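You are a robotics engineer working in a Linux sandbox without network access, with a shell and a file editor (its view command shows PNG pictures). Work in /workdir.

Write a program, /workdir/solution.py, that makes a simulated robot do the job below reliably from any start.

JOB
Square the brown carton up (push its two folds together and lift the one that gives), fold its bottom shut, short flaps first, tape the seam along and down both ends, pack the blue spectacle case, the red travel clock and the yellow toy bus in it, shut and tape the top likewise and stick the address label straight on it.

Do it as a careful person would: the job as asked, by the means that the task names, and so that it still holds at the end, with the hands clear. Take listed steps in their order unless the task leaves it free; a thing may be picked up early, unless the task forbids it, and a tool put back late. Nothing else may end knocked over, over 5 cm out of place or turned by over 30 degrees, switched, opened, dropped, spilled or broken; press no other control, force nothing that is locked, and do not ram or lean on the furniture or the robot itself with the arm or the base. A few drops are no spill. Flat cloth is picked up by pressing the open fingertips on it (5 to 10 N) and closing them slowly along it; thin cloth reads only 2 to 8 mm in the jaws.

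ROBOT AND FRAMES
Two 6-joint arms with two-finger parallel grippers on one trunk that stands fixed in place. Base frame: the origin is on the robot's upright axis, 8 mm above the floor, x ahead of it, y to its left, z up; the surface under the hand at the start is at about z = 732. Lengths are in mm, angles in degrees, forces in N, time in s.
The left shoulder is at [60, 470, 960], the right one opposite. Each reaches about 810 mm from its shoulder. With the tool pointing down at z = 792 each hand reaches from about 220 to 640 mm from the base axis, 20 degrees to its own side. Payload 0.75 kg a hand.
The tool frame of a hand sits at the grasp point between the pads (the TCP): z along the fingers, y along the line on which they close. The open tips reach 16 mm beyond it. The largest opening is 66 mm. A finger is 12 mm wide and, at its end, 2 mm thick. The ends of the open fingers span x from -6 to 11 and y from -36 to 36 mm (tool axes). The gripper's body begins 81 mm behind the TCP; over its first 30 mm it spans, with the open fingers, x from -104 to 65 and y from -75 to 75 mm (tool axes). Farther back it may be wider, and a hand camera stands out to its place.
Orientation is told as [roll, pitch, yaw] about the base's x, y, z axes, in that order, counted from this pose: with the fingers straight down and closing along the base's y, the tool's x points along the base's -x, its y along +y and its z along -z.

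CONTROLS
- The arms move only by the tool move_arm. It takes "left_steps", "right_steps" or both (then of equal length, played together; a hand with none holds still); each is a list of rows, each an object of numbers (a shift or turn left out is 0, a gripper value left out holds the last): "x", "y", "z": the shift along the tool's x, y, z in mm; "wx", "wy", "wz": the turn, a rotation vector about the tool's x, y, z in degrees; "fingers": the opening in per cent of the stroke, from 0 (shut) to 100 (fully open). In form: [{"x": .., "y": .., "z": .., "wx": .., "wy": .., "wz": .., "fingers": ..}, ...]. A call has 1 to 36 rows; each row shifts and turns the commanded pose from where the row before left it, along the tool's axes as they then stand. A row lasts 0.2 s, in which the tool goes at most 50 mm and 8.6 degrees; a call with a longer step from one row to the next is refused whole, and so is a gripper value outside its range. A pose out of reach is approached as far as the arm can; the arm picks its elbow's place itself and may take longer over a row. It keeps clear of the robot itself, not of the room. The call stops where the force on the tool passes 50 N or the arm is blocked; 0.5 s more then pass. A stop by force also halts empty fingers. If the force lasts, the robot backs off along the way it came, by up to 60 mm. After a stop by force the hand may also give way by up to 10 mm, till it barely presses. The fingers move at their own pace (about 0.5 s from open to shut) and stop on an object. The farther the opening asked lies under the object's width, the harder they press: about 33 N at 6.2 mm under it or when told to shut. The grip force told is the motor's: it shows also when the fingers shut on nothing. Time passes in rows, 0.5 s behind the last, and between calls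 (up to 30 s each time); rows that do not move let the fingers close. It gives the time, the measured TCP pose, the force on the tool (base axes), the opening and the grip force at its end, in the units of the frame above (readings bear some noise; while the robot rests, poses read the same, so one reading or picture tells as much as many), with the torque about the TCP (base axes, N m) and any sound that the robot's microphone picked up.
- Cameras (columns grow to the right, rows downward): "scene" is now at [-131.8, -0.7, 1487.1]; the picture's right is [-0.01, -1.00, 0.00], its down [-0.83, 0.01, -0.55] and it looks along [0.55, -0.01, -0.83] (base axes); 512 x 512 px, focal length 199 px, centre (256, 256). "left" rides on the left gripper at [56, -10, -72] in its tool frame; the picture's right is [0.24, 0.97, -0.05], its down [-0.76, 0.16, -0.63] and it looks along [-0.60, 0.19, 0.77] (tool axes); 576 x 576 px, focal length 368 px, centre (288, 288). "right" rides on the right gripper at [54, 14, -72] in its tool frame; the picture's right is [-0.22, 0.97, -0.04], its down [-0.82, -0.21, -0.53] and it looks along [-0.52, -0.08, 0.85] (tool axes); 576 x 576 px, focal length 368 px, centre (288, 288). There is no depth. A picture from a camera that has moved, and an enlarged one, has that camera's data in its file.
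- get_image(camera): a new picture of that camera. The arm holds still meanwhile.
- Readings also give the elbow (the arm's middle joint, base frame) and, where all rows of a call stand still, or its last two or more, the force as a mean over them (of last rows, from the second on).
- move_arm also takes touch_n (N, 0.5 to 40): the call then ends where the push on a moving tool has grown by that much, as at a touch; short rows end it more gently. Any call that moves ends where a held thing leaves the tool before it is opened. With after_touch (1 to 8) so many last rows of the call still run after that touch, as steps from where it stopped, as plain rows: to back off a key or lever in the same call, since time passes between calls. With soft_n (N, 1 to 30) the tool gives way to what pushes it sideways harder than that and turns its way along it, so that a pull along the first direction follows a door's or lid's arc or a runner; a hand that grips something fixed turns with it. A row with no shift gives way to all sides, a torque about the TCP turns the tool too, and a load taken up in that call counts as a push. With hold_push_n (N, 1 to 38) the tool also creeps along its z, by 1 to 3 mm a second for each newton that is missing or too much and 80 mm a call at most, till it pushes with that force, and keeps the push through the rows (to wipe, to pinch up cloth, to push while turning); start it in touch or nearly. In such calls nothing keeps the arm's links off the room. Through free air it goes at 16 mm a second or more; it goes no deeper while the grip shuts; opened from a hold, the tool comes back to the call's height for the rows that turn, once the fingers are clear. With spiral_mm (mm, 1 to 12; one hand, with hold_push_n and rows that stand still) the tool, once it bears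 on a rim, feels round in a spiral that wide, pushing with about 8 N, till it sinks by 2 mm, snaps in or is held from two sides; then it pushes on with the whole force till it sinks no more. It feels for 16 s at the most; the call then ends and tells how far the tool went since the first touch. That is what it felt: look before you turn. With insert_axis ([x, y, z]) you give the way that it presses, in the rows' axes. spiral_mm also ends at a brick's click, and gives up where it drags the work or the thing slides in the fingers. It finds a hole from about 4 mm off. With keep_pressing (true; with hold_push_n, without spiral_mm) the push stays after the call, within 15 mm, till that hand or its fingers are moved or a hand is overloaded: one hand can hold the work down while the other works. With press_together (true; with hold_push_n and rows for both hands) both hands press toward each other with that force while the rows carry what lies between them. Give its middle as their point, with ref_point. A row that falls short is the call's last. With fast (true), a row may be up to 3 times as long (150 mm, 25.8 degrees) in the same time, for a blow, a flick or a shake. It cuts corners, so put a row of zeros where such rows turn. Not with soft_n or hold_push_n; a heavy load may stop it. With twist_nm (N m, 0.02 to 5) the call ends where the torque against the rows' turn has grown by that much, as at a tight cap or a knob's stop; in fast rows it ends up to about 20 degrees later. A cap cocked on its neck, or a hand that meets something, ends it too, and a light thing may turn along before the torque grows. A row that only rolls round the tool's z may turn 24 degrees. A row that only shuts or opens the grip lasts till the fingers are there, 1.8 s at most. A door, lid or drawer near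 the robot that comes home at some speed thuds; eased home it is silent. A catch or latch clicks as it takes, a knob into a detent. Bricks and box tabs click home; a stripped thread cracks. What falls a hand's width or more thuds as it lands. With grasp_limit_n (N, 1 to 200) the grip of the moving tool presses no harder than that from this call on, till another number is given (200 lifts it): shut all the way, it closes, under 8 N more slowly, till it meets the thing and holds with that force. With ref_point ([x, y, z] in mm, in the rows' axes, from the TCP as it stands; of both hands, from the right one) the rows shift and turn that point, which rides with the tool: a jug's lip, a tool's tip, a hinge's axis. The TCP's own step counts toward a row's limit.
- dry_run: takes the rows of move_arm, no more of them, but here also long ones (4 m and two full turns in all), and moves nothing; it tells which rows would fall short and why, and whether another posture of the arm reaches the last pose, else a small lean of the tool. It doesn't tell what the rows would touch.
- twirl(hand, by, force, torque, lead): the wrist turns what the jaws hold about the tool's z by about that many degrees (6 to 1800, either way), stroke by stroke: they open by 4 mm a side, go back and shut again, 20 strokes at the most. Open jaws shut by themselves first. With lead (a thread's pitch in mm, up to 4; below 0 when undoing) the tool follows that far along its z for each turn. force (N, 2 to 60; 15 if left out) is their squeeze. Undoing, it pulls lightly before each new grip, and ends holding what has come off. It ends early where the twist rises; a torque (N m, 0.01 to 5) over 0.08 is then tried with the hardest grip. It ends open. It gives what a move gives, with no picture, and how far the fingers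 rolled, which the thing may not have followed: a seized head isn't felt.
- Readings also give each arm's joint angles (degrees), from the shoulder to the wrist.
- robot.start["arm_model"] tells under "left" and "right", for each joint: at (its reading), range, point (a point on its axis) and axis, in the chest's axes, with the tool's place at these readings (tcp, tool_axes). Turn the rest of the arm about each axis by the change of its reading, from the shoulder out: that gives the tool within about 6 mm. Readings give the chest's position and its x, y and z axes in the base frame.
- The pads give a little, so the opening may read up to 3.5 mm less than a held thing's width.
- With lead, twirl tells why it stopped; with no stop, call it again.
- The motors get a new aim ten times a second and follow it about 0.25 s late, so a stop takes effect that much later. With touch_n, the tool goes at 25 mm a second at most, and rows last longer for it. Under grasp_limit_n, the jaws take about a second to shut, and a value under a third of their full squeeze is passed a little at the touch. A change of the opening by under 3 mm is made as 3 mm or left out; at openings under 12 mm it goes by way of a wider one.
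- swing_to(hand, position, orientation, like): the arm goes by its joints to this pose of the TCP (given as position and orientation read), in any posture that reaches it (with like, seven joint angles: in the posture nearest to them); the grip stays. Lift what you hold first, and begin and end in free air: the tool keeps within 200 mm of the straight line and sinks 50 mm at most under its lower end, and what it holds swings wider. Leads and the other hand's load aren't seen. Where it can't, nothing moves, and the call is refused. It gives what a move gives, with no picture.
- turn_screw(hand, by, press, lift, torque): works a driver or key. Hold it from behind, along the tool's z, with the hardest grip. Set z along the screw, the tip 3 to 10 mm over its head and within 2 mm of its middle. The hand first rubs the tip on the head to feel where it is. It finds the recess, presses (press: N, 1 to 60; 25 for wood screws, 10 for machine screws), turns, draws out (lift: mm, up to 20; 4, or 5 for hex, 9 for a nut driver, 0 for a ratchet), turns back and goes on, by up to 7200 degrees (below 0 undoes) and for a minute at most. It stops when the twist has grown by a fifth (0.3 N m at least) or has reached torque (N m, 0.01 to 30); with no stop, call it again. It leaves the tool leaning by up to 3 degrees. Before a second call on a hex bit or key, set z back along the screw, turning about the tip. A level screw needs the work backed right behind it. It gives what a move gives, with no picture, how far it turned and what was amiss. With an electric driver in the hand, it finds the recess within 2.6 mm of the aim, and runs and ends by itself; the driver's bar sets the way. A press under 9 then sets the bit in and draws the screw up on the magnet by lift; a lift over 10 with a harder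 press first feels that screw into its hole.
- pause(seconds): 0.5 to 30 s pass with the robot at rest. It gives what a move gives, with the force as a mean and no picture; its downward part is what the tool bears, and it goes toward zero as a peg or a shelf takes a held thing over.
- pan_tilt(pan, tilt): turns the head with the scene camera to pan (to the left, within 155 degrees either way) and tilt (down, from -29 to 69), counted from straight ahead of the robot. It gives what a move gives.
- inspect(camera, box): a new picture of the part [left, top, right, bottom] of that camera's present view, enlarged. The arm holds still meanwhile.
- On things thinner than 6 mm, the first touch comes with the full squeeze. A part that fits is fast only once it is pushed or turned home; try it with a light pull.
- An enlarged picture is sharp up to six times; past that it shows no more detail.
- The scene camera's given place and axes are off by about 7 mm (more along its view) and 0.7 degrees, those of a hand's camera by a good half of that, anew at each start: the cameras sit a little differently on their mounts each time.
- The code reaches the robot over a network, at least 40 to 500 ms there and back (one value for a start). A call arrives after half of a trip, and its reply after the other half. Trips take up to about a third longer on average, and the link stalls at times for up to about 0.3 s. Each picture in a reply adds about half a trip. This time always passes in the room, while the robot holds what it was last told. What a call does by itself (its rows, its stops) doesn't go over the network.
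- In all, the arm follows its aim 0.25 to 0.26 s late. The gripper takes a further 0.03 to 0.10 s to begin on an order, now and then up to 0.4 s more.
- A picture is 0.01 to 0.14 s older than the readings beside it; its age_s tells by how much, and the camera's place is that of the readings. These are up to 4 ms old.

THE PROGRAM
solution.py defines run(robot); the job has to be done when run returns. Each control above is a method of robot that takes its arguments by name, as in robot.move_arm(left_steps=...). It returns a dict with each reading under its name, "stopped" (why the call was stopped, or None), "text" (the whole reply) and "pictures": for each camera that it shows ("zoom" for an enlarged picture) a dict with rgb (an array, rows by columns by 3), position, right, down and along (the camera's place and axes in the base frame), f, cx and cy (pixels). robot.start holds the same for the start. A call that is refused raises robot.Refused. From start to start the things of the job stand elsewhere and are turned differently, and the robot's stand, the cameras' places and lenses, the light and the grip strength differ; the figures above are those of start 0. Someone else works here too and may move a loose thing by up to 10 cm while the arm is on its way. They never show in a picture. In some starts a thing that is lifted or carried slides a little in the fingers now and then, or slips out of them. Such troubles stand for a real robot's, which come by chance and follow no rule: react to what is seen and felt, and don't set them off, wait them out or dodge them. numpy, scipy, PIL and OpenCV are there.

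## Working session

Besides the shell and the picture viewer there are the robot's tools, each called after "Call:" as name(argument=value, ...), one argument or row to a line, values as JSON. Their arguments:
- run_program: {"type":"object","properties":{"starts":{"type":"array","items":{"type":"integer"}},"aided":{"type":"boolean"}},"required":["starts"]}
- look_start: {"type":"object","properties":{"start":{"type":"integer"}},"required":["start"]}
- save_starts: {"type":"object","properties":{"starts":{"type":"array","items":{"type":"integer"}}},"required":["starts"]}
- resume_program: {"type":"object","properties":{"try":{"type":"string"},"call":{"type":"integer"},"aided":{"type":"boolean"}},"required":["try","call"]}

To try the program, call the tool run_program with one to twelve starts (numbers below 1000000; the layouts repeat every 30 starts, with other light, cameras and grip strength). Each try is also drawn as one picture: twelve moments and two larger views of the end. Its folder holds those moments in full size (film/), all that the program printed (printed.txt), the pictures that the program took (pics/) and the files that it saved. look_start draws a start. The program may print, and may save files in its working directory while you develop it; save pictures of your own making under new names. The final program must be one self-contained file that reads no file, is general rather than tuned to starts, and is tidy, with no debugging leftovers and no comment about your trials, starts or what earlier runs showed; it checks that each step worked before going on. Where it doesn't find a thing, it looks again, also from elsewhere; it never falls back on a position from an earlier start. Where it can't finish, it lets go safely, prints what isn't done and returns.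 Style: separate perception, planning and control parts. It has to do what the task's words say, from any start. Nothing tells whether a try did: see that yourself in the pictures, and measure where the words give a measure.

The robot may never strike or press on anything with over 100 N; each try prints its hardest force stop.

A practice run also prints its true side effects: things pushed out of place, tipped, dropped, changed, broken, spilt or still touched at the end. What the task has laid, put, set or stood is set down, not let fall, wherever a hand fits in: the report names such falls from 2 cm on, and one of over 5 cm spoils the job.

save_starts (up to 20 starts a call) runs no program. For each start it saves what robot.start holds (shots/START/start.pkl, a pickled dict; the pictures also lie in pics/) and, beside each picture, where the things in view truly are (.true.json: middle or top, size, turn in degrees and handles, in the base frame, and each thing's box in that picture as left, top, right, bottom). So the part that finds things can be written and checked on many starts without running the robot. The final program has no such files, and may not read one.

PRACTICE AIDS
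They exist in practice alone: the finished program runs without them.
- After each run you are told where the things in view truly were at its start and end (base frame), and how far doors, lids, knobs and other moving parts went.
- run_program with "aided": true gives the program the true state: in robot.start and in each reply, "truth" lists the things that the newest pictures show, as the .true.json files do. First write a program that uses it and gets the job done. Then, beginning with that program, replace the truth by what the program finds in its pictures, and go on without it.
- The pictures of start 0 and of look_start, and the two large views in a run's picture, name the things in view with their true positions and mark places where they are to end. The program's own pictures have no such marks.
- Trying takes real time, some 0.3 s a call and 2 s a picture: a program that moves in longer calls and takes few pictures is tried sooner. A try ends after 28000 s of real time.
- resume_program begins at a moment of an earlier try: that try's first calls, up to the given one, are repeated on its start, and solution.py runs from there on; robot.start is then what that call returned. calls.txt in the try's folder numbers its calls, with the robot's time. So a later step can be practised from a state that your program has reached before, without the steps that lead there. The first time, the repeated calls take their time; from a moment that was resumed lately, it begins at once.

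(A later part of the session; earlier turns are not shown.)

```bash
cd /workdir && cat src/z_dev.py build.py dev/x1.py dev/l.sh; ls dev; ls runs/054*
```

```text
# ------------------------------------------------------------------ development harness
import pickle, json, base64, time, sys, zlib
from PIL import Image
LOG=open('log.txt','w',buffering=1)
def f1(v): return np.round(np.asarray(v, float), 1).tolist()
def f0(v): return np.round(np.asarray(v, float)).astype(int).tolist()
_print=print
def log(*a): _print(*a,file=LOG)
def print(*a): log('PRINT',*a); _print(*a)
def plain(o):
    return pickle.dumps(o)
class Spy:
    def __init__(s,robot,n=0):
        s.r=robot; s.n=n; s.start=robot.start; s.Refused=robot.Refused; s.T={}; s.t=robot.start.get('clock',0); s.fresh={}
    def __getattr__(s,name):
        def call(**k):
            try: r=getattr(s.r,name)(**k)
            except s.Refused as e:
                s.n+=1; log(f'#{s.n} REFUSED',name,e); raise
            s.n+=1; s.t=r.get('clock',s.t)
            t=r.get('truth') or []
            if r.get('pictures'):
                s.fresh={x['name']:x for x in (t['things'] if isinstance(t,dict) else t)}; s.T.update(s.fresh)
            extra=[l for l in r['text'].split('\n') if 'reach' in l or 'heard' in l]
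            if r['stopped'] or extra: log(f'#{s.n} !!',name,(r['stopped'] or '')[:150],[e[:170] for e in extra])
            return r
        return call
def short(n): return ''.join(w[0] for w in n.split()[2:])
def truth_line(T):
    c=T.get('brown carton',{})
    return ' '.join(f"{short(n)}={t['now']:.0f}" for n,t in sorted(T.items()) if 'now' in t and abs(t['now'])>1.5)+f" {c.get('centre','')} {c.get('yaw','')} {c.get('tilt','')}"
def save_pic(rig,p,tag):
    name=f'p{rig.robot.n:03d}_{tag}'
    Image.fromarray(p.rgb).save(name+'.png')
    pickle.dump(dict(cam=tuple(p.camera),f=p.focal,c=p.centre,hidden=np.packbits(p.hidden) if getattr(p,'hidden',None) is not None else None,truth=rig.robot.fresh,table=rig.calibration.table,errors=rig.calibration.errors,
        arms={h:(a.q_read,a.width) for h,a in rig.arms.items()}),open(name+'.pkl','wb'))
_raw,_view,_move=Rig.raw_view,Rig.view,Rig.move
def _raw2(s,*a):
    p=_raw(s,*a)
    if sys._getframe(1).f_code.co_name!='view': save_pic(s,p,'raw')
    return p
def _view2(s,*a):
    p=_view(s,*a); f=sys._getframe(1); tag=f.f_code.co_name.strip('<>_'); save_pic(s,p,tag); log(f'#{s.robot.n} t={s.robot.t:.0f} view {tag}<{f.f_back.f_code.co_name}',truth_line(s.robot.fresh)); return p
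def _move2(s,*a,**k):
    ok=_move(s,*a,**k); f=sys._getframe(1)
    if f.f_code.co_name in ('grip','shift'): f=f.f_back
    if f.f_code.co_name!='travel' or max(norm(x.shortfall) for h,x in s.arms.items() if h in k)>8:
        log(f'#{s.robot.n} {f.f_code.co_name}',*[f"{h[0].upper()} {f0(x.tip)} sf{f0(x.shortfall)} F{f0(x.force)} w{x.width:.0f}".replace(', ',',') for h,x in s.arms.items() if h in k])
    return ok
_view2.__name__='view'
Rig.raw_view,Rig.view,Rig.move=_raw2,_view2,_move2

class _P(pickle.Pickler):
    def persistent_id(s,o):
        if isinstance(o,Spy): return 'robot'
        if isinstance(o,Kind) or (isinstance(o,type) and globals().get(o.__name__) is o): return next(k for k,v in globals().items() if v is o)
class _U(pickle.Unpickler):
    def persistent_load(s,k): return s.spy if k=='robot' else globals()[k]
def checkpoint(job,name):
    job.rig.wide_view.rgb=job.rig.wide_view.rgb[:,:1]*0
    with open(f'cp_{name}.pkl','wb') as f: _P(f).dump((job.rig.robot.n,job.__dict__))
    log(f'== {name} done #{job.rig.robot.n} t={job.rig.robot.t:.0f}')
_look=Scene.look_at_carton; _quality=Edges.quality
def _quality2(s,l):
    r=_quality(s,l); s.last=r; Edges.last=r; return r
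def _look2(s,*a,**k):
    c=_look(s,*a,**k); pickle.dump([[tuple(x.base),*x[1:]] for x in (a[0],c or a[0])]+[k],open(f'p{s.view.__self__.robot.n:03d}.fit','wb'))
    log('  carton q=%.2f len=%.0f'%Edges.last,*((f0(c.panels()[0].corners().mean(0)),'yaw %.1f corner %.1f'%(c.base.yaw,c.corner),f0(c.flaps)) if c else ('NONE',))); return c
Scene.look_at_carton=_look2; Edges.quality=_quality2
def run(robot):
    import io, traceback
    spy=Spy(robot); job=Job(spy)
    if STATE:
        u=_U(io.BytesIO(zlib.decompress(base64.b64decode(STATE)))); u.spy=spy; spy.n,d=u.load(); job.__dict__.update(d)
    for name in DEV_STEPS:
        try: (getattr(job,name) if hasattr(job,name) else lambda: globals()[name](job))()
        except Exception as e:
            log(traceback.format_exc()); print('FAILED',name,f'#{spy.n}',repr(e)[:150]); break
        checkpoint(job,name)
"""build.py final | build.py step,step,... [RUN CHECKPOINT] [extra.py]"""
import sys,glob,zlib,base64,re
a=sys.argv[1:]; extra=''.join(open(x).read() for x in a if x.endswith('.py')); a=[x for x in a if not x.endswith('.py')]
s=''.join(open(f).read() for f in sorted(glob.glob('/workdir/src/[a-y]_*.py')))
if a[0]!='final':
    st=''
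    if len(a)>1:
        d=glob.glob(f'/workdir/runs/{a[1]}')[0]; st=base64.b64encode(zlib.compress(open(f'{d}/cp_{a[2]}.pkl','rb').read())).decode()
        print(d,re.findall(f'== {a[2]} done (#\\d+)',open(d+'/log.txt').read()))
    s+=open('/workdir/src/z_dev.py').read()+extra+f'\nSTATE={st!r}\n'
    if ':' in a[0]:
        lo,hi=a[0].split(':'); s+=f'_N=[n for n,_ in Job.STEPS]\nDEV_STEPS=_N[_N.index({lo!r}) if {lo!r} else 0:_N.index({hi!r})+1 if {hi!r} else None]\n'
    else: s+=f'DEV_STEPS={a[0].split(",")!r}\n'
open('/workdir/solution.py','w').write(s.rstrip()+'\n'); compile(s,'solution.py','exec')
def x_gun(j):
    j.grasp=j.sight_gun(j.take_gun())
def x_hold(j):
    log(j.hold_down(plan_seam_hold))
    c=j.scene.carton; j.scene.look_at_carton(c._replace(flaps=np.full(4,90.)),shear=0); j.scene.carton=c._replace(flaps=np.full(4,90.))
def where(j):
    c=j.scene.carton; a=j.arms['right']; return f0(c.rim.local((a.pose@j.grasp.inverse()).at(ROLLER))), f0(a.force@c.rim.R)
def fine(j,tracks,force,n):
    c=j.scene.carton
    for a,b,k in zip(tracks,tracks[1:],n):
        for v in np.linspace(a,b,k+1)[1:]:
            t=Track(*v); j.rig.heard.clear(); _move(j.rig,step=8,turn=3,right=t.goal(c,j.grasp,force)); log(f0(t),*where(j),j.rig.heard)
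def see(j):
    a=j.arms['right']; g=j.scene.look_at_gun(a.pose@j.grasp.inverse())
    if g: log('  roller',f0(j.scene.carton.rim.local(g.at(ROLLER))))
def x_tape1(j):
    c=j.scene.carton; t=UP_RIGHT_END[0]
    j.rig.move(step=12,right=[t.goal(c,j.grasp,off=25),t.goal(c,j.grasp,off=5)])
    for f in (2,4,6):
        fine(j,[t,t],f,[1])
    see(j)
    fine(j,UP_RIGHT_END+FIRST_HALF,6,[6,1,1,3]); see(j)
def x_tape2(j):
    c=j.scene.carton
    j.shift({'left':30*UP},step=10); log(j.hold_down(plan_side_hold)); see(j)
    fine(j,FIRST_HALF+SECOND_HALF,6,[4]); see(j)
    fine(j,SECOND_HALF+DOWN_LEFT_END,6,[1,1,6]); see(j)
    t=DOWN_LEFT_END[-1]
    j.rig.move(step=8,right=t.goal(c,j.grasp,off=15))
    for z in (-20,10,40,70): j.rig.move(step=8,right=t._replace(z=z).goal(c,j.grasp,off=20))
    j.shift({'left':30*UP},step=10); j.travel('right',BESIDE_RIGHT_END.goal(c,j.grasp).pose); j.park('left'); j.scene.look_at_carton(c)
#!/bin/bash
# l.sh RUNGLOB [from-checkpoint]
for d in /workdir/runs/$1; do echo "## $(basename $d)"; if [ -n "$2" ] && grep -q "== $2 done" $d/log.txt; then sed -n "/== $2 done/,\$p" $d/log.txt; else cat $d/log.txt; fi | grep -v '^    \|^Traceback' | sed 's/view look_at_carton<_look2/view/; s/\.0\([],  ]\)/\1/g; s/, /,/g' | cut -c1-200; done
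base.py
calfit.py
calfit2.py
caltest.py
cp.py
db.pkl
design.py
e1.py
e10.py
e11.py
e12.py
e13.py
e14.py
e15.py
e16.py
e17.py
e18.py
e19.py
e2.py
e20.py
e21.py
e22.py
e23.py
e24.py
e3.py
e30.py
e31.py
e4.py
e5.py
e6.py
e7.py
e8.py
e9.py
fake.py
fing.py
ident.py
ident2.py
ident3.py
ident4.py
kin0.py
l.sh
layouts.py
lib.py
lib0.py
m1.py
m2.py
maps.py
mkdb.py
mont.py
plot.py
sim.py
stubs.py
sub.py
t_survey.py
upd.py
x1.py
calls.txt
cp_x_gun.pkl
cp_x_hold.pkl
cp_x_tape1.pkl
cp_x_tape2.pkl
film
film.png
log.txt
p115_look_for.pkl
p115_look_for.png
p117_look_for.pkl
p117_look_for.png
p121_look_at_gun.pkl
p121_look_at_gun.png
p123_look_at_gun.pkl
p123_look_at_gun.png
p125_look_at_gun.pkl
p125_look_at_gun.png
p127_look_at_gun.pkl
p127_look_at_gun.png
p132.fit
p132_look_at_carton.pkl
p132_look_at_carton.png
p137_look_at_gun.pkl
p137_look_at_gun.png
p149_look_at_gun.pkl
p149_look_at_gun.png
p153_look_at_gun.pkl
p153_look_at_gun.png
p158_look_at_gun.pkl
p158_look_at_gun.png
p167_look_at_gun.pkl
p167_look_at_gun.png
p176.fit
p176_look_at_carton.pkl
p176_look_at_carton.png
pics
printed.txt
solution.py
```

```bash
cd /workdir && bash dev/l.sh '054*'; cat dev/lib.py; cat dev/sim.py dev/stubs.py
```

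```text
## 054_start29
#115 t=283 view look_for<<lambda> fbf=47 [348,-168,869] -36 90
#117 t=290 view look_for<<lambda> bbf=47 bw=92 fbf=47 rbf=88 [348,-168,869] -36 90
#118 take_gun R [495,-484,764] sf[0,-1,0] F[0,0,1] w54
#119 grasp R [495,-484,764] sf[0,-1,0] F[0,1,2] w22
#120 take_gun R [498,-484,915] sf[-3,-1,-1] F[0,0,-5] w22
#121 t=298 view look_at_gun<take_gun bbf=47 bw=92 fbf=47 lbf=88 rbf=88 [348,-168,869] -36 90
gun [0.4,-1.5,0.4,-0.8,-10.5,-0.3] 1.13 (0.5519002690303519,845.1834492440585)
#123 t=307 view look_at_gun<<lambda> bbf=47 bw=92 fbf=47 lbf=88 lw=88 rbf=88 rw=88 [348,-168,869] -36 90
gun [-0.4,1,0,-0.4,-11.5,-1.7] 1.06 (0.493592520481626,726.2350016528063)
#125 t=309 view look_at_gun<<lambda> bbf=47 bw=92 fbf=47 lbf=88 rbf=88 rw=88 [348,-168,869] -36 90
gun [1,-0.3,0,0,0.8,1] 1.04 (0.47353190378537785,700.0667866500219)
#127 t=311 view look_at_gun<<lambda> bbf=47 bw=92 fbf=47 lbf=88 lw=88 rbf=88 rw=88 [348,-168,869] -36 90
gun [0.2,0.9,0,-0.4,-0.3,-0.1] 1.05 (0.47928332635240717,694.1207102244375)
== x_gun done #127 t=311
#129 hold_down L [357,-86,925] sf[3,0,-3] F[-1,0,13] w64
#130 hold_down L [357,-86,924] sf[3,0,-3] F[1,-1,18] w64
#131 hold_down L [357,-85,924] sf[3,0,-3] F[2,-5,25] w64
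True
#132 t=324 view bbf=90 bw=92 fbf=90 lbf=90 lw=88 rbf=90 rw=88 [349,-167,869] -36 90
  carton q=0.23 len=2170 NONE
== x_hold done #132 t=324
#133 x_tape1 R [545,-202,1035] sf[0,-2,1] F[3,0,-4] w22
[108,-55,90,6] [120,1,-56] [5,3,-5] []
[108,-55,90,6] [118,1,-56] [6,2,-5] []
[108,-55,90,6] [116,1,-55] [5,2,-4] []
#137 t=331 view look_at_gun<see bbf=90 bw=92 fbf=90 lbf=90 lw=88 rbf=90 rw=88 [349,-167,869] -36 90
gun [-0.6,-0.8,0,0,0,0] 1.04 (0.4298211930613818,703.8546213772847)
  roller [115,1,-54]
#138 !! move_arm  ['heard: rip']
[108,-45,90,6] [114,2,-44] [5,1,-7] ['rip']
#139 !! move_arm  ['heard: rip']
[108,-36,90,6] [114,3,-36] [4,1,-6] ['rip']
[108,-26,90,6] [114,3,-25] [5,0,-6] []
#141 !! move_arm  ['heard: rip']
[108,-16,90,6] [114,3,-15] [4,0,-6] ['rip']
[108,-6,90,6] [114,3,-6] [6,0,-6] []
#143 !! move_arm  ['heard: rip']
[108,4,90,6] [104,7,11] [3,0,-4] ['rip']
[108,4,45,4] [94,5,13] [2,3,2] []
[108,4,0,2] [107,0,11] [2,3,1] []
#146 !! move_arm  ['heard: rip']
[77,4,0,1] [110,-15,-7] [8,3,-3] ['rip']
[46,4,0,1] [90,-16,-7] [9,4,-4] []
[15,4,0,0] [69,-16,-7] [12,4,-4] []
#149 t=348 view look_at_gun<see bbf=90 bw=92 fbf=90 ftf=2 lbf=90 lw=88 rbf=90 rw=88 [345,-167,869] -36 90
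gun [1.6,-1.8,-4,-0.8,-11,-1.5] 0.52 (0.1845595245849877,602.6327664712502)
  roller [61,-48,-3]
== x_tape1 done #149 t=348
#150 x_tape2 L [357,-89,953] sf[4,3,-2] F[0,-1,-2] w66
#152 hold_down L [409,-58,921] sf[1,-2,0] F[1,1,16] w0
True
#153 t=358 view look_at_gun<see bbf=90 btf=-2 bw=87 fbf=90 ftf=2 lbf=90 lw=93 rbf=90 rw=93 [270,-97,870] -33 90
gun [6.4,0.8,2,0,0.8,-1.7] 0.99 (0.47093859454128056,564.1354321334891)
  roller [10,-10,-14]
[-16,4,0,-10] [-1,-14,-9] [4,2,-4] []
[-47,4,0,-21] [-19,-16,-3] [7,-4,-5] []
[-78,4,0,-32] [-70,-11,-2] [4,-4,-2] []
[-108,4,0,-42] [-101,-11,-2] [5,-4,-2] []
#158 t=370 view look_at_gun<see bbf=90 btf=2 bw=93 fbf=90 lbf=90 lw=87 rbf=90 [283,46,884] -86 90
gun [-0.4,0.3,0,0.3,-25.7,-0.7] 0.08 (0.06880142501947915,229.9252393205178)
[-108,4,-45,-47] [-101,-8,-1] [2,-3,-4] []
[-108,4,-90,-52] [-98,-1,8] [2,-1,-5] []
[-108,-6,-90,-52] [-94,-2,2] [0,-1,-2] []
[-108,-16,-90,-53] [-89,-1,-1] [1,-1,1] []
[-108,-26,-90,-54] [-86,1,-7] [2,-2,2] []
[-108,-36,-90,-54] [-84,2,-14] [2,-1,3] []
[-108,-45,-90,-54] [-83,2,-23] [2,-2,4] []
[-108,-55,-90,-55] [-84,5,-30] [1,-2,5] []
#167 t=382 view look_at_gun<see bbf=90 btf=2 bw=93 fbf=90 lbf=90 lw=87 rbf=90 rw=87 [283,46,884] -86 90
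gun [3.6,1,3,-1.5,-18.3,3.7] 0.91 (0.35196911285881777,706.2730091166167)
  roller [-84,-58,-15]
#168 !! move_arm  ['heard: snap']
#168 x_tape2 R [192,59,989] sf[-1,-2,-1] F[0,-2,-4] w22
#169 x_tape2 R [188,61,1026] sf[-1,-1,-3] F[0,0,-5] w22
#170 x_tape2 R [188,60,1056] sf[-1,-1,-2] F[0,1,-6] w22
#171 x_tape2 R [188,60,1086] sf[-1,-1,-2] F[0,0,-6] w22
#172 x_tape2 R [187,60,1116] sf[0,-1,-3] F[0,1,-6] w22
#173 x_tape2 L [411,-61,952] sf[-1,1,-1] F[0,-1,-1] w0
#176 t=406 view bbf=90 bw=93 fbf=90 lbf=90 lw=87 rbf=90 rw=87 [286,41,869] -88 90
  carton q=0.09 len=2511 NONE
== x_tape2 done #176 t=406
"""exec the src modules into the importing namespace"""
import glob, sys, pickle, json, os
_src=''.join(open(f).read() for f in sorted(glob.glob('/workdir/src/[a-y]_*.py')))
open('/workdir/tmp/_all.py','w').write(_src)
exec(compile(_src,'/workdir/tmp/_all.py','exec'))
from PIL import Image
np.set_printoptions(precision=2,suppress=True,linewidth=200)
def R_from_rpy(rpy): return Rotation.from_euler('xyz', rpy, degrees=True).as_matrix() @ TOOL_DOWN
def six(q7): return np.array(q7, float)[[0, 1, 3, 4, 5, 6]]
def f1(v): return np.round(np.asarray(v, float), 1).tolist()
def montage(ims,cols,path='/workdir/tmp/m.png'):
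    h=max(i.shape[0] for i in ims); w=max(i.shape[1] for i in ims); rows=-(-len(ims)//cols)
    m=np.zeros((rows*h,cols*w,3),np.uint8)
    for k,i in enumerate(ims):
        if i.ndim==2: i=np.dstack([i]*3)
        m[k//cols*h:k//cols*h+i.shape[0],k%cols*w:k%cols*w+i.shape[1]]=i
    Image.fromarray(m).save(path)
def load_pic(path,errors=None):
    d=pickle.load(open(path[:-4]+'.pkl','rb')); p=Picture(np.array(Image.open(path[:-4]+'.png')),Pose(*d['cam']),d['f'],d['c'])
    if errors is not None: p=p.corrected(errors)
    p.hidden=np.zeros((512,512),bool) if d['hidden'] is None else np.unpackbits(d['hidden']).reshape(512,512)>0; p.d=d
    return p
def f0(v): return np.round(np.asarray(v, float)).astype(int).tolist()
def crop(p,c,half,n=400,im=None):
    u=p.project(c); h=half*p.scale(vec(*c)); M=np.array([[n/2/h,0,n/2-u[0]*n/2/h],[0,n/2/h,n/2-u[1]*n/2/h]]); return cv2.warpAffine(p.rgb if im is None else im,M,(n,n),flags=cv2.INTER_CUBIC)
def layout(s):
    from maps import tr
    T=tr(s%30)
    for f in glob.glob(f'/workdir/runs/047_start{s%30}/p00[6-9]*.pkl'): T.update(pickle.load(open(f,'rb'))['truth'])
    return T
def errors47(s): return np.array(eval([l for l in open(f'/workdir/runs/047_start{s}/log.txt') if l.startswith('[')][-1]))
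def draw(im,p,lines,col=(0,255,0),k=1):
    for a,b in zip(p.project(lines.points-lines.along*.3),p.project(lines.points+lines.along*.3)): cv2.line(im,tuple(np.round(((a+.5)*k-.5)*8).astype(int)),tuple(np.round(((b+.5)*k-.5)*8).astype(int)),col,1,cv2.LINE_AA,3)
"""kinematic dry run on the true layouts: sim.py STEPS STARTS [-v]"""
import sys,time,traceback,types; sys.path.insert(0,'/workdir/dev')
import lib
from lib import *
DB=pickle.load(open('/workdir/dev/db.pkl','rb')); V='-v' in sys.argv
SAID=[]
lib.log=print if V else (lambda *a:SAID.append(' '.join(map(str,a))) if a[0] in os.environ.get('SAY','').split() else None); lib.truth_line=lambda T:''; lib.print=lib.log
Kinematics.lead=lambda s,*a:np.zeros(6)
class Fake:
    class Refused(Exception): pass
    def __init__(s,st):
        s.start=pickle.load(open(f'/workdir/shots/{st}/start.pkl','rb')); s.fresh={}; s.rows=0; s.notes=[]; s.z=DB[st]['z']
        s.q={h:six(s.start[h+'_joint angles']) for h in SIDES}; s.p={h:Kinematics(h).forward(s.q[h]) for h in SIDES}; s.w=dict.fromkeys(SIDES,66.); s.start=s.rep()
    def rep(s):
        r=dict(s.start); r['pictures']=dict.fromkeys(('zoom','scene'),s.start['pictures']['scene']); r['stopped']=None; r['text']='heard: rip\nheard: snap'
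        for h in SIDES:
            p=Kinematics(h).forward(s.q[h]); p=p.shifted(UP*max(0,s.z-p.at(TIP)[2]))
            r[h+'_position']=list(p.p); r[h+'_orientation']=list(Rotation.from_matrix(p.R@TOOL_DOWN).as_euler('xyz',degrees=True)); r[h+'_joint angles']=np.insert(s.q[h],2,0); r[h+'_gripper_width']=s.w[h]
        return r
    def where(s): return '>'.join(f.name for f in traceback.extract_stack() if '_all' in f.filename and f.name!='move')
    def put(s,h,p,near,jump):
        K=Kinematics(h); q=K.inverse(p,near); s.p[h]=p
        if K.margin(q)<-3: s.notes.append(f'REACH {h} {s.where()}'); lib.log('reach',f0(q))
        elif jump and np.abs(q-s.q[h]).max()>35: s.notes.append(f'JUMP {h} {s.where()}')
        s.q[h]=q
    def swing_to(s,hand,position,orientation,like): s.put(hand,Pose(vec(*position),R_from_rpy(orientation)),six(like),False); return s.rep()
    def move_arm(s,**k):
        n=max(len(k.get(h+'_steps',[])) for h in SIDES); s.rows+=n+4
        for i in range(n):
            hs=[h for h in SIDES if h+'_steps' in k]
            for h in hs:
                r=k[h+'_steps'][i]; s.put(h,s.p[h]@Pose(vec(*[r.get(a,0) for a in 'xyz']),from_rotvec([r.get('w'+a,0) for a in 'xyz'])),s.q[h],True)
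                if 'fingers' in r: s.w[h]=r['fingers']*.66
            if s.job.scene.feeder and i%2==(n-1)%2:
                for h in hs:
                    o=Kinematics(OTHER[h]); qo=s.q[OTHER[h]]; g=Room(h,s.job.scene.fixtures()+hand_boxes(o.forward(qo))[:4]+o.links(qo),s.w[h]).gaps(s.q[h])
                    if g.min()<2: s.notes.append(f"HIT {h} {'leaflet feeder label plate rail motor bracket camera upper fore'.split()[g.argmin()]} {s.where()}")
        return s.rep()
    def inspect(s,**k): return {'pictures':s.rep()['pictures']}
    get_image=inspect
    def __getattr__(s,n): return lambda **k:s.rep()
lib._move=Rig.move
for a in sys.argv[3:]:
    if a.endswith('.py'): exec(open(a).read(),vars(lib))
def make(st):
    job=Job(Fake(st)); job.rig.robot.job=job; d=DB[st]; sc=job.scene; z=d['z']
    def survey():
        for n,v in d.items():
            if n.isupper(): k=getattr(lib,n); sc.things[k]=Thing(k,upright(v[0],v[1],z,v[2]),vec(v[3],v[3],v[4]),0)
        sc.feeder=Box(sc.things[LABEL].pose, vec(-36, -60, 0), vec(86, 60, FEEDER_HEIGHT)); sc.carton=Carton.flat(upright(*d['carton'][:2],z,d['carton'][2]))
    def look(guess,**k): sc.carton=guess; return guess
    sc.survey=survey; sc.look_for=lambda k,*a,**kw:sc.things[k]; sc.look_at_carton=look
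    c=job.rig.calibration; c.table=z; c.see_fingers=lambda *a:True; c.solve=lambda:None
    job.rig.turn_head(0,0); survey()
    exec(open('/workdir/dev/stubs.py').read(),{**vars(lib),'job':job,'sc':sc})
    return job
def one(st):
    SAID.clear(); job=make(st); t=time.time(); names=sys.argv[1].split(','); out=''
    if ':' in names[0]:
        N=[n for n,_ in Job.STEPS]; lo,hi=names[0].split(':'); names=N[N.index(lo) if lo else 0:N.index(hi)+1 if hi else None]
    if names[0]!='get_ready': [job.rig.swing(h,PARKED[h]) for h in SIDES]
    for n in names:
        try: (getattr(job,n) if hasattr(job,n) else lambda:getattr(lib,n)(job))(); lib.log('==',n,f0(job.scene.carton.base.p[:2]),round(job.scene.carton.base.yaw))
        except Trouble as e: out=f'TROUBLE {e} @'+'>'.join(f.name for f in traceback.extract_tb(e.__traceback__)[1:]); break
    c=job.scene.carton.base
    return f'{st} {time.time()-t:.0f}s sim{job.rig.robot.rows*.2:.0f} {f0([*c.p[:2],c.yaw])} {" ".join(SAID)} {out} '+'; '.join(dict.fromkeys(job.rig.robot.notes))
if __name__=='__main__':
    import multiprocessing as mp
    S=range(30) if sys.argv[2]=='all' else eval(sys.argv[2]+',')
    for r in (map(one,S) if V else mp.Pool(2).imap(one,S)): print(r,flush=True)
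job.check_hold=lambda *a:True
sc.look_at_gun=lambda g:g
```

```bash
cd /workdir && python3 dev/mont.py 3 500 runs/054*/p127_look_at_gun.png runs/054*/p137_look_at_gun.png runs/054*/p149_look_at_gun.png runs/054*/p153_look_at_gun.png runs/054*/p158_look_at_gun.png runs/054*/p176_look_at_carton.png
```

```text
(no output)
```

View /workdir/tmp/m.png

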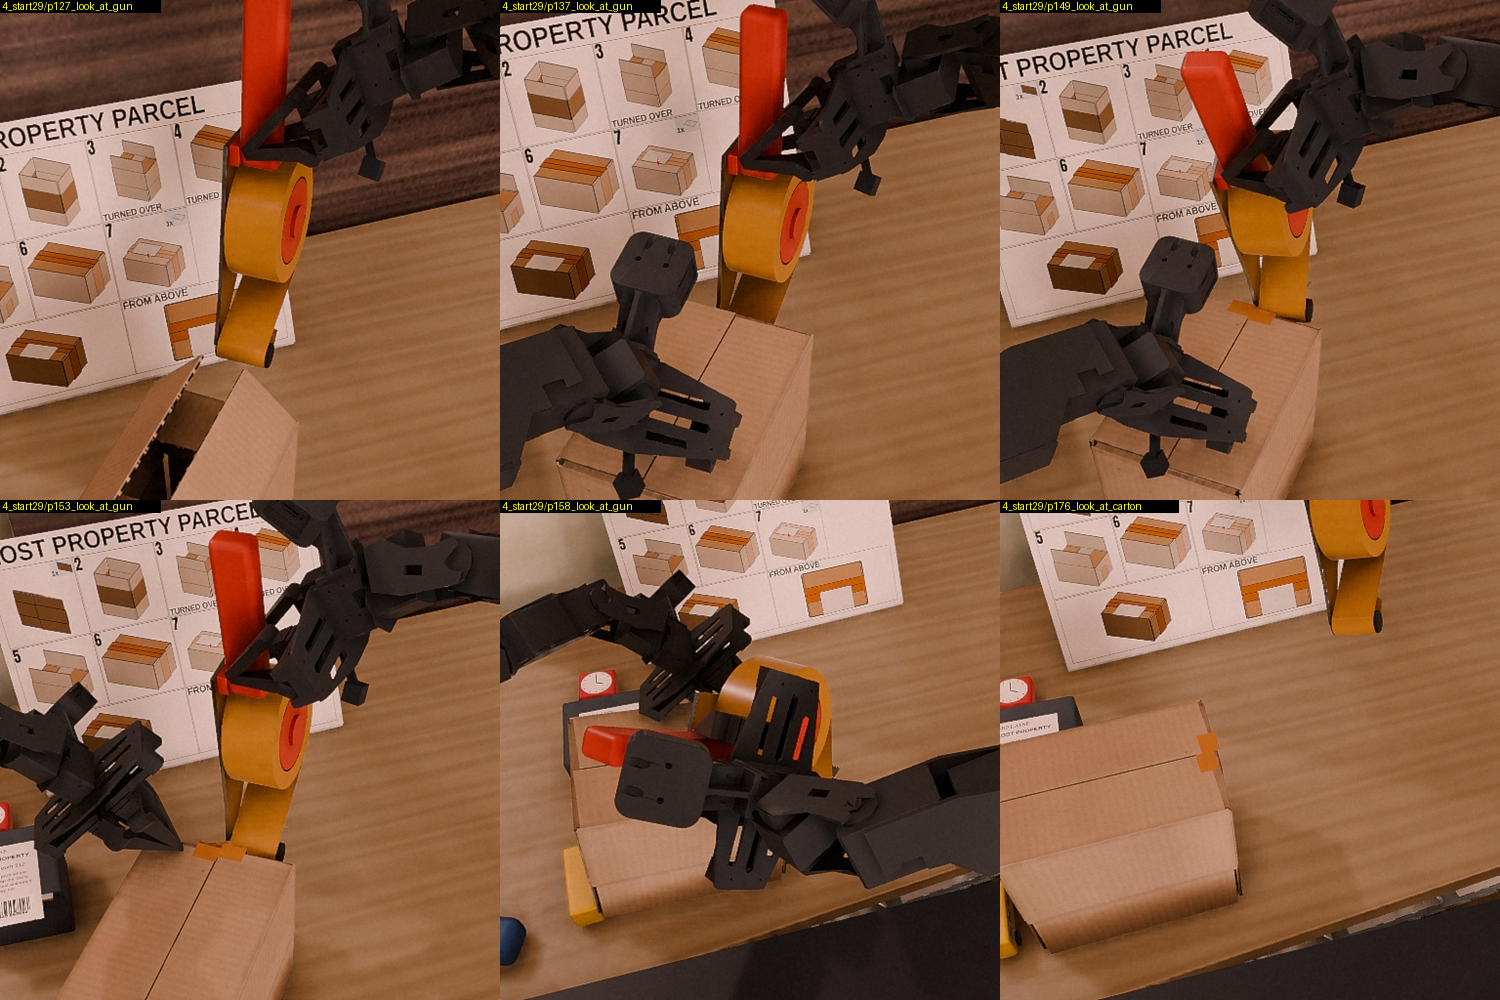

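```bash
cd /workdir/dev && cat cp.py && cat > /workdir/tmp/g.py <<'E'
import sys; sys.path.insert(0,'/workdir/dev')
from lib import *
from cp import load_job
j=load_job('054*','x_gun')
p=load_pic(glob.glob('/workdir/runs/054*/p115_look_for.png')[0])
g=j.scene.things[GUN]
print(g.pose.p,g.pose.yaw, p.d['truth'].keys())
print([v for k,v in p.d['truth'].items() if 'gun' in k or 'tape' in k])
ims=[]
for z in (2,30,56):
    xs=np.arange(100,330,0.4); ys=np.arange(100,-70,-0.4)
    P=np.stack(np.meshgrid(xs,ys),-1); P=np.concatenate([P,np.full(P.shape[:2]+(1,),z)],-1)
    im=np.ascontiguousarray(sample(p.rgb,p.project(g.pose.at(P))).astype(np.uint8))
    for x in range(100,330,20): cv2.line(im,(int((x-100)/.4),0),(int((x-100)/.4),12),(0,255,0),1); cv2.putText(im,str(x),(int((x-100)/.4),24),0,.35,(0,255,0))
    for y in range(-60,100,20): cv2.line(im,(0,int((100-y)/.4)),(12,int((100-y)/.4)),(0,255,0),1); cv2.putText(im,str(y),(14,int((100-y)/.4)),0,.35,(0,255,0))
    ims.append(im)
ims.append(p.rgb)
montage(ims,2)
E
python3 /workdir/tmp/g.py
```

```text
import sys; sys.path.insert(0,'/workdir/dev')
import lib
from lib import *
class _U(pickle.Unpickler):
    def persistent_load(s,k): return None if k=='robot' else getattr(lib,k)
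def load_job(run,name):
    n,d=_U(open(glob.glob(f'/workdir/runs/{run}/cp_{name}.pkl')[0],'rb')).load(); j=Job.__new__(Job); j.__dict__.update(d); return j
[ 394.87 -542.41  746.76] 29.999999999999996 dict_keys(['brown carton', 'blue spectacle case', 'red travel clock', 'yellow toy bus', 'address label', 'brown carton front bottom flap'])
[]
```

View /workdir/tmp/m.png

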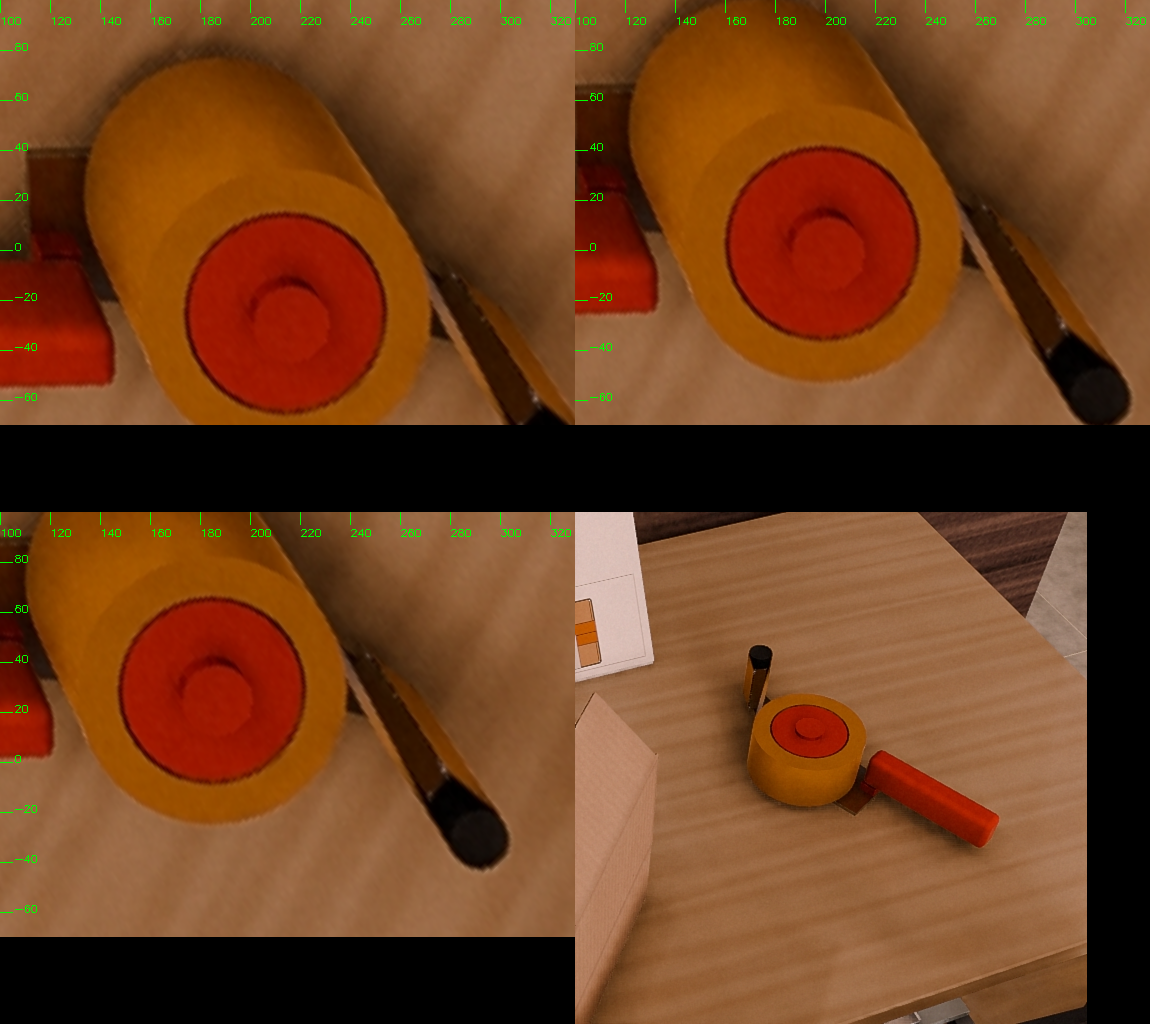

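```bash
cd /workdir && ls runs/016*/pics | head -40; ls runs/038*/pics | head; ls runs/041*/ runs/041*/pics | head -40; ls runs/054*/film
```

```text
000_left.json
000_left.png
000_right.json
000_right.png
000_scene.json
000_scene.png
001_scene.json
001_scene.png
024_right.json
024_right.png
030_left.json
030_left.png
043_left.json
043_left.png
045_left.json
045_left.png
048_left.json
048_left.png
050_left.json
050_left.png
053_left.json
053_left.png
054_zoom.json
054_zoom.png
056_left.json
056_left.png
057_zoom.json
057_zoom.png
402_zoom.json
402_zoom.png
403_scene.json
403_scene.png
404_right.json
404_right.png
407_right.json
407_right.png
409_right.json
409_right.png
runs/041_start2/:
calls.txt
film
film.png
last.pkl
last.png
log.jsonl
pics
printed.txt
rr.pkl
rr.png
s0.pkl
s0.png
solution.py

runs/041_start2/pics:
471_right.json
471_right.png
472_scene.json
472_scene.png
473_right.json
473_right.png
475_right.json
475_right.png
477_right.json
477_right.png
479_right.json
479_right.png
481_right.json
481_right.png
483_right.json
483_right.png
485_right.json
485_right.png
487_right.json
487_right.png
489_right.json
489_right.png
491_right.json
491_right.png
00_282s.png
01_298s.png
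02_298s.png
03_317s.png
04_335s.png
05_335s.png
06_356s.png
07_356s.png
08_375s.png
09_401s.png
10_401s.png
11_407s.png
```

```bash
cd /workdir && python3 dev/mont.py 3 500 runs/016*/pics/024_right.png runs/016*/pics/030_left.png runs/016*/pics/043_left.png runs/016*/pics/053_left.png runs/016*/pics/054_zoom.png runs/016*/pics/057_zoom.png
```

```text
(no output)
```

View /workdir/tmp/m.png

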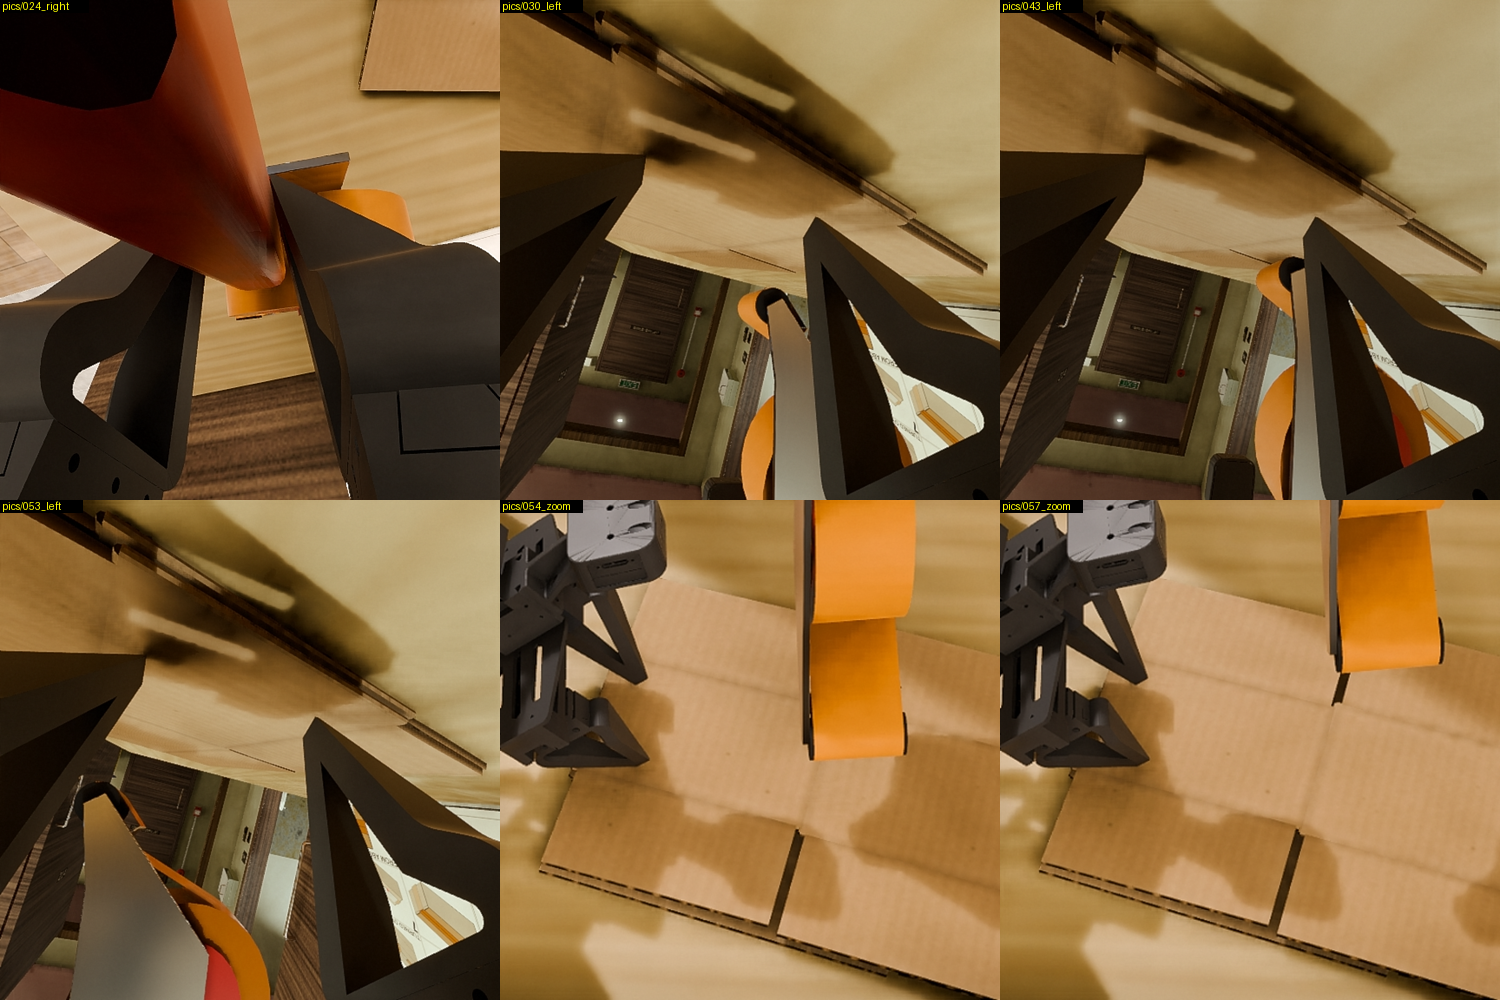

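```bash
cd /workdir && cat dev/sub.py dev/m1.py
python3 - <<'E'
import sys; sys.path.insert(0,'/workdir/dev')
from sub import *
between('j_',"BESIDE_RIGHT_END =","def plan_gun_grasp",'''BESIDE_RIGHT_END = Track(END + 40, 10, 90, 6)
# The tape's way, in stretches that are each long enough for the tape to be heard coming off the roll.
UP_AND_OVER = [[Track(END, -56, 90, 6), Track(END, -30, 90, 6)], [Track(END, -30, 90, 6), Track(END, -8, 90, 6)],
               [Track(END, 6, 90, 6), Track(END - 22, BOARD, 0, 2), Track(60, BOARD, 0, 1)],
               [Track(60, BOARD, 0, 1), Track(15, BOARD, 0, 0)]]
ON_AND_DOWN = [[Track(15, BOARD, 0, 0), Track(-35, BOARD, 0, -12)], [Track(-35, BOARD, 0, -12), Track(-85, BOARD, 0, -26)],
               [Track(-END - 20, BOARD, 0, -38), Track(-END, -14, -90, -40), Track(-END, -54, -90, -40)]]
AWAY = [Track(-END - 16, -54, -90, -40), Track(-END - 20, 15, -90, -36), Track(-END - 10, 70, -90, -20)]


def taping_slack(carton, boxes, grasp):
    tracks = [UP_AND_OVER[0][0], *[stretch[-1] for stretch in UP_AND_OVER + ON_AND_DOWN], *AWAY]
    way = [tracks[0].goal(carton, grasp, off=25)] + [track.goal(carton, grasp) for track in tracks]
    return Room('right', boxes, 26, gun_load(grasp)).slack(way)


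''')
sub('j_',"TAPE_DOWN = 55.0\n","")
E
sed -n '/^GUN_WEIGHT/,/^def closing/p' src/j_plan_flaps.py | head -60
cat > dev/x1.py <<'E'
def where(j):
    c=j.scene.carton; a=j.arms['right']; return f0(c.rim.local((a.pose@j.grasp.inverse()).at(ROLLER))), f0(a.force@c.rim.R)
def fine(j,stretches,force):
    c=j.scene.carton
    for s in stretches:
        for t in s:
            j.rig.heard.clear(); _move(j.rig,step=8,turn=3,right=t.goal(c,j.grasp,force)); log(f0(t),*where(j),j.rig.heard)
def see(j):
    a=j.arms['right']; g=j.scene.look_at_gun(a.pose@j.grasp.inverse())
    if g: log('  roller',f0(j.scene.carton.rim.local(g.at(ROLLER))))
def x_tape1(j):
    c=j.scene.carton; t=UP_AND_OVER[0][0]
    j.rig.move(step=12,right=[t.goal(c,j.grasp,off=25),t.goal(c,j.grasp,off=5)])
    fine(j,UP_AND_OVER,6); see(j)
def x_tape2(j):
    c=j.scene.carton
    j.shift({'left':30*UP},step=10); log(j.hold_down(plan_side_hold))
    fine(j,ON_AND_DOWN,6); see(j)
    fine(j,[AWAY],0)
    j.shift({'left':30*UP},step=10); j.travel('right',BESIDE_RIGHT_END.goal(c,j.grasp).pose); j.park('left'); see(j); j.scene.look_at_carton(c)
E
python3 build.py x_tape1,x_tape2 '054*' x_hold dev/x1.py
```

```text
def sub(f,a,b,n=1):
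    import glob
    f=glob.glob('/workdir/src/'+f+'*')[0]; s=open(f).read(); assert s.count(a)>=1 and (n==0 or s.count(a)==n),(f,s.count(a),a); open(f,'w').write(s.replace(a,b))
def between(f,a,b,new):
    import glob
    f=glob.glob('/workdir/src/'+f+'*')[0]; s=open(f).read(); i=s.index(a); j=s.index(b,i+1) if b else len(s); open(f,'w').write(s[:i]+new+s[j:])
from lib import *
Z=738
def C(x,y,yaw,under,flaps=0.): return Carton.standing(upright(x,y,Z,yaw),under,flaps)
B=[ROBOT_PLATE]
def show(name,f,yaws=(-20,-35,-50,-65)):
    print(name)
    for x in range(480,270,-40):
        print(x,' | '.join(''.join('%d'%min(9,int(np.ceil(9*max(0,f(x,y,yaw))))) for y in range(40,-230,-30)).replace('0','.') for yaw in yaws))
if __name__=='__main__':
  for u in (0,90):
    print('under',u)
    show('short',lambda *a:plan_short_flaps(C(*a,u),B).slack)
    show('long',lambda *a:plan_long_flaps(C(*a,u),B).slack)
    show('holds',lambda *a:min(plan_seam_hold(C(*a,u),B).slack,plan_side_hold(C(*a,u),B).slack))
    show('tape',lambda *a:taping_slack(C(*a,u),B))
GUN_WEIGHT, CARTON_WEIGHT, ITEM_WEIGHT = 4.7, 1.0, 0.8


def gun_grasp(lean):
    """The tool in the gun's frame. The lean grows when the gun is lifted, since its heavy head sinks."""
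    return Pose(GUN_GRIP, tool_axes(0, lean, 180))


def gun_load(grasp):
    boxes = Thing(GUN, upright(0, 0, 0, 0), np.ones(3), 0).boxes()
    return Load.held_by(grasp, boxes, GUN_WEIGHT, ROLLER)


class Track(namedtuple('Track', 'x z normal pitch')):
    """A point of the tape's way in the carton's rim frame, the tilt of the surface there, and that of the gun."""

    def goal(self, carton, grasp, force=0.0, off=0.0):
        """The right hand's goal for the roller to press on that point, or to stand off it."""
        normal = rot_y(self.normal) @ UP
        axes = rot_y(self.pitch) @ np.column_stack([-UP, EX, -EY])
        gun = Pose(vec(self.x, 0, self.z) + (ROLLER_RADIUS + off) * normal - axes @ ROLLER, axes)
        return Goal(carton.rim @ gun @ grasp, None, carton.rim.R @ (-force * normal * (1, 1, 1.8)))


END = LENGTH / 2 + BOARD
BESIDE_RIGHT_END = Track(END + 40, 10, 90, 6)
# The tape's way, in stretches that are each long enough for the tape to be heard coming off the roll.
UP_AND_OVER = [[Track(END, -56, 90, 6), Track(END, -30, 90, 6)], [Track(END, -30, 90, 6), Track(END, -8, 90, 6)],
               [Track(END, 6, 90, 6), Track(END - 22, BOARD, 0, 2), Track(60, BOARD, 0, 1)],
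               [Track(60, BOARD, 0, 1), Track(15, BOARD, 0, 0)]]
ON_AND_DOWN = [[Track(15, BOARD, 0, 0), Track(-35, BOARD, 0, -12)], [Track(-35, BOARD, 0, -12), Track(-85, BOARD, 0, -26)],
               [Track(-END - 20, BOARD, 0, -38), Track(-END, -14, -90, -40), Track(-END, -54, -90, -40)]]
AWAY = [Track(-END - 16, -54, -90, -40), Track(-END - 20, 15, -90, -36), Track(-END - 10, 70, -90, -20)]


def taping_slack(carton, boxes, grasp):
    tracks = [UP_AND_OVER[0][0], *[stretch[-1] for stretch in UP_AND_OVER + ON_AND_DOWN], *AWAY]
    way = [tracks[0].goal(carton, grasp, off=25)] + [track.goal(carton, grasp) for track in tracks]
    return Room('right', boxes, 26, gun_load(grasp)).slack(way)


def plan_gun_grasp(scene, gun, leans):
    """A grasp on the handle, as the tool's pose in the gun's frame. Where the wrist needs it, it is a little askew."""
    room = Room('right', scene.boxes(but=[GUN]) + [scene.carton.box, scene.top()], 54)
    options = (Pose(GUN_GRIP, rot_z(turn) @ rot_x(cant) @ gun_grasp(lean).R)
               for lean, turn, cant in around(leans, either_way(12, 4), either_way(8, 8)))
    return best_of(options, lambda grasp: 1.5 * room.slack([(gun.pose @ grasp).shifted(up * UP) for up in (0, 120)]))


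def closing_slacks(scene, carton, boxes):
/workdir/runs/054_start29 ['#132']
```

Call:
resume_program(
  try="054_start29",
  call=132,
  aided=true,
)

```text
start 29: the program ran to its end; ended at 391 s after 30 calls; force stops 0; side effects: wj gun is still touched; picture: runs/055_start29/film.png
truly, at the start (base frame, mm): brown carton middle [493.0, -97.0, 750.0], turned -91.0 degrees; blue spectacle case middle [300.0, 330.0, 767.0], turned -109.0 degrees; brown carton inside top [448.0, -97.0, 821.0], turned -91.0 degrees; red travel clock middle [663.0, 160.0, 760.0], turned -93.0 degrees; yellow toy bus middle [334.0, 182.0, 767.0], turned -160.0 degrees; address label middle [498.0, 134.0, 823.0], turned -90.0 degrees; brown carton front bottom flap middle [407.0, -96.0, 750.0], turned to 0.0 degrees (shut 90.0, open 0.0); brown carton left bottom flap middle [411.0, -61.0, 756.0], turned to 0.0 degrees (shut 90.0, open 0.0); brown carton back bottom flap middle [405.0, -236.0, 758.0], turned to 0.0 degrees (shut 90.0, open 0.0); label feeder middle [523.0, 134.0, 785.0], turned -90.0 degrees; brown carton left wall middle [493.0, -62.0, 756.0], turned to 2.0 degrees (shut 90.0, open 0.0); brown carton back wall middle [491.0, -237.0, 758.0], turned to 178.0 degrees (shut 90.0, open 0.0); brown carton left top flap middle [576.0, -63.0, 756.0], turned to 0.0 degrees (shut 90.0, open 0.0); brown carton front top flap middle [579.0, -98.0, 750.0], turned to 0.0 degrees (shut 90.0, open 0.0); brown carton back top flap middle [578.0, -238.0, 758.0], turned to 0.0 degrees (shut 90.0, open 0.0); red tape gun middle [515.0, -452.0, 777.0], turned 31.0 degrees
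truly, at the end (base frame, mm): brown carton middle [345.0, -163.0, 869.0], turned -36.0 degrees; blue spectacle case middle [300.0, 330.0, 767.0], turned -109.0 degrees; brown carton inside top [387.0, -105.0, 914.0], turned -36.0 degrees; red travel clock middle [663.0, 160.0, 760.0], turned -93.0 degrees; yellow toy bus middle [334.0, 182.0, 767.0], turned -160.0 degrees; address label middle [498.0, 134.0, 823.0], turned -90.0 degrees; red tape gun middle [576.0, -242.0, 1068.0], turned 135.0 degrees; brown carton right bottom flap middle [447.0, -148.0, 916.0], turned to 90.0 degrees (shut 90.0, open 0.0); brown carton right wall middle [475.0, -170.0, 869.0], turned to 88.2 degrees (shut 90.0, open 0.0); brown carton back bottom flap middle [412.0, -79.0, 920.0], turned to 90.3 degrees (shut 90.0, open 0.0); brown carton front bottom flap middle [366.0, -134.0, 920.0], turned to 90.3 degrees (shut 90.0, open 0.0); brown carton back wall middle [433.0, -50.0, 869.0], turned to 91.8 degrees (shut 90.0, open 0.0); brown carton left bottom flap middle [331.0, -65.0, 916.0], turned to 90.0 degrees (shut 90.0, open 0.0); parcel leaflet middle [817.0, -116.0, 881.0], turned -85.0 degrees; brown carton front top flap middle [345.0, -163.0, 783.0], turned to 1.2 degrees (shut 90.0, open 0.0); brown carton left wall middle [303.0, -43.0, 869.0], turned to 88.2 degrees (shut 90.0, open 0.0)
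truly, parts that move: brown carton front bottom flap turns from 90 (shut) to 0 (open) degrees: 0 at the start, 0 to 90.3 on the way, 90.3 at the end; brown carton left bottom flap turns from 90 (shut) to 0 (open) degrees: 0 at the start, 0 to 90.1 on the way, 90 at the end; brown carton back bottom flap turns from 90 (shut) to 0 (open) degrees: 0 at the start, 0 to 90.4 on the way, 90.3 at the end; brown carton left wall turns from 90 (shut) to 0 (open) degrees: 2 at the start, 2 to 88.2 on the way, 88.2 at the end; brown carton back wall turns from 90 (shut) to 0 (open) degrees: 178 at the start, 91.8 to 178 on the way, 91.8 at the end; brown carton left top flap turns from 90 (shut) to 0 (open) degrees: 0 at the start, 0 to 0 on the way, -0 at the end; brown carton front top flap turns from 90 (shut) to 0 (open) degrees: 0 at the start, 0 to 1.9 on the way, 1.2 at the end; brown carton back top flap turns from 90 (shut) to 0 (open) degrees: 0 at the start, -0.8 to 1.1 on the way, -0 at the end
```

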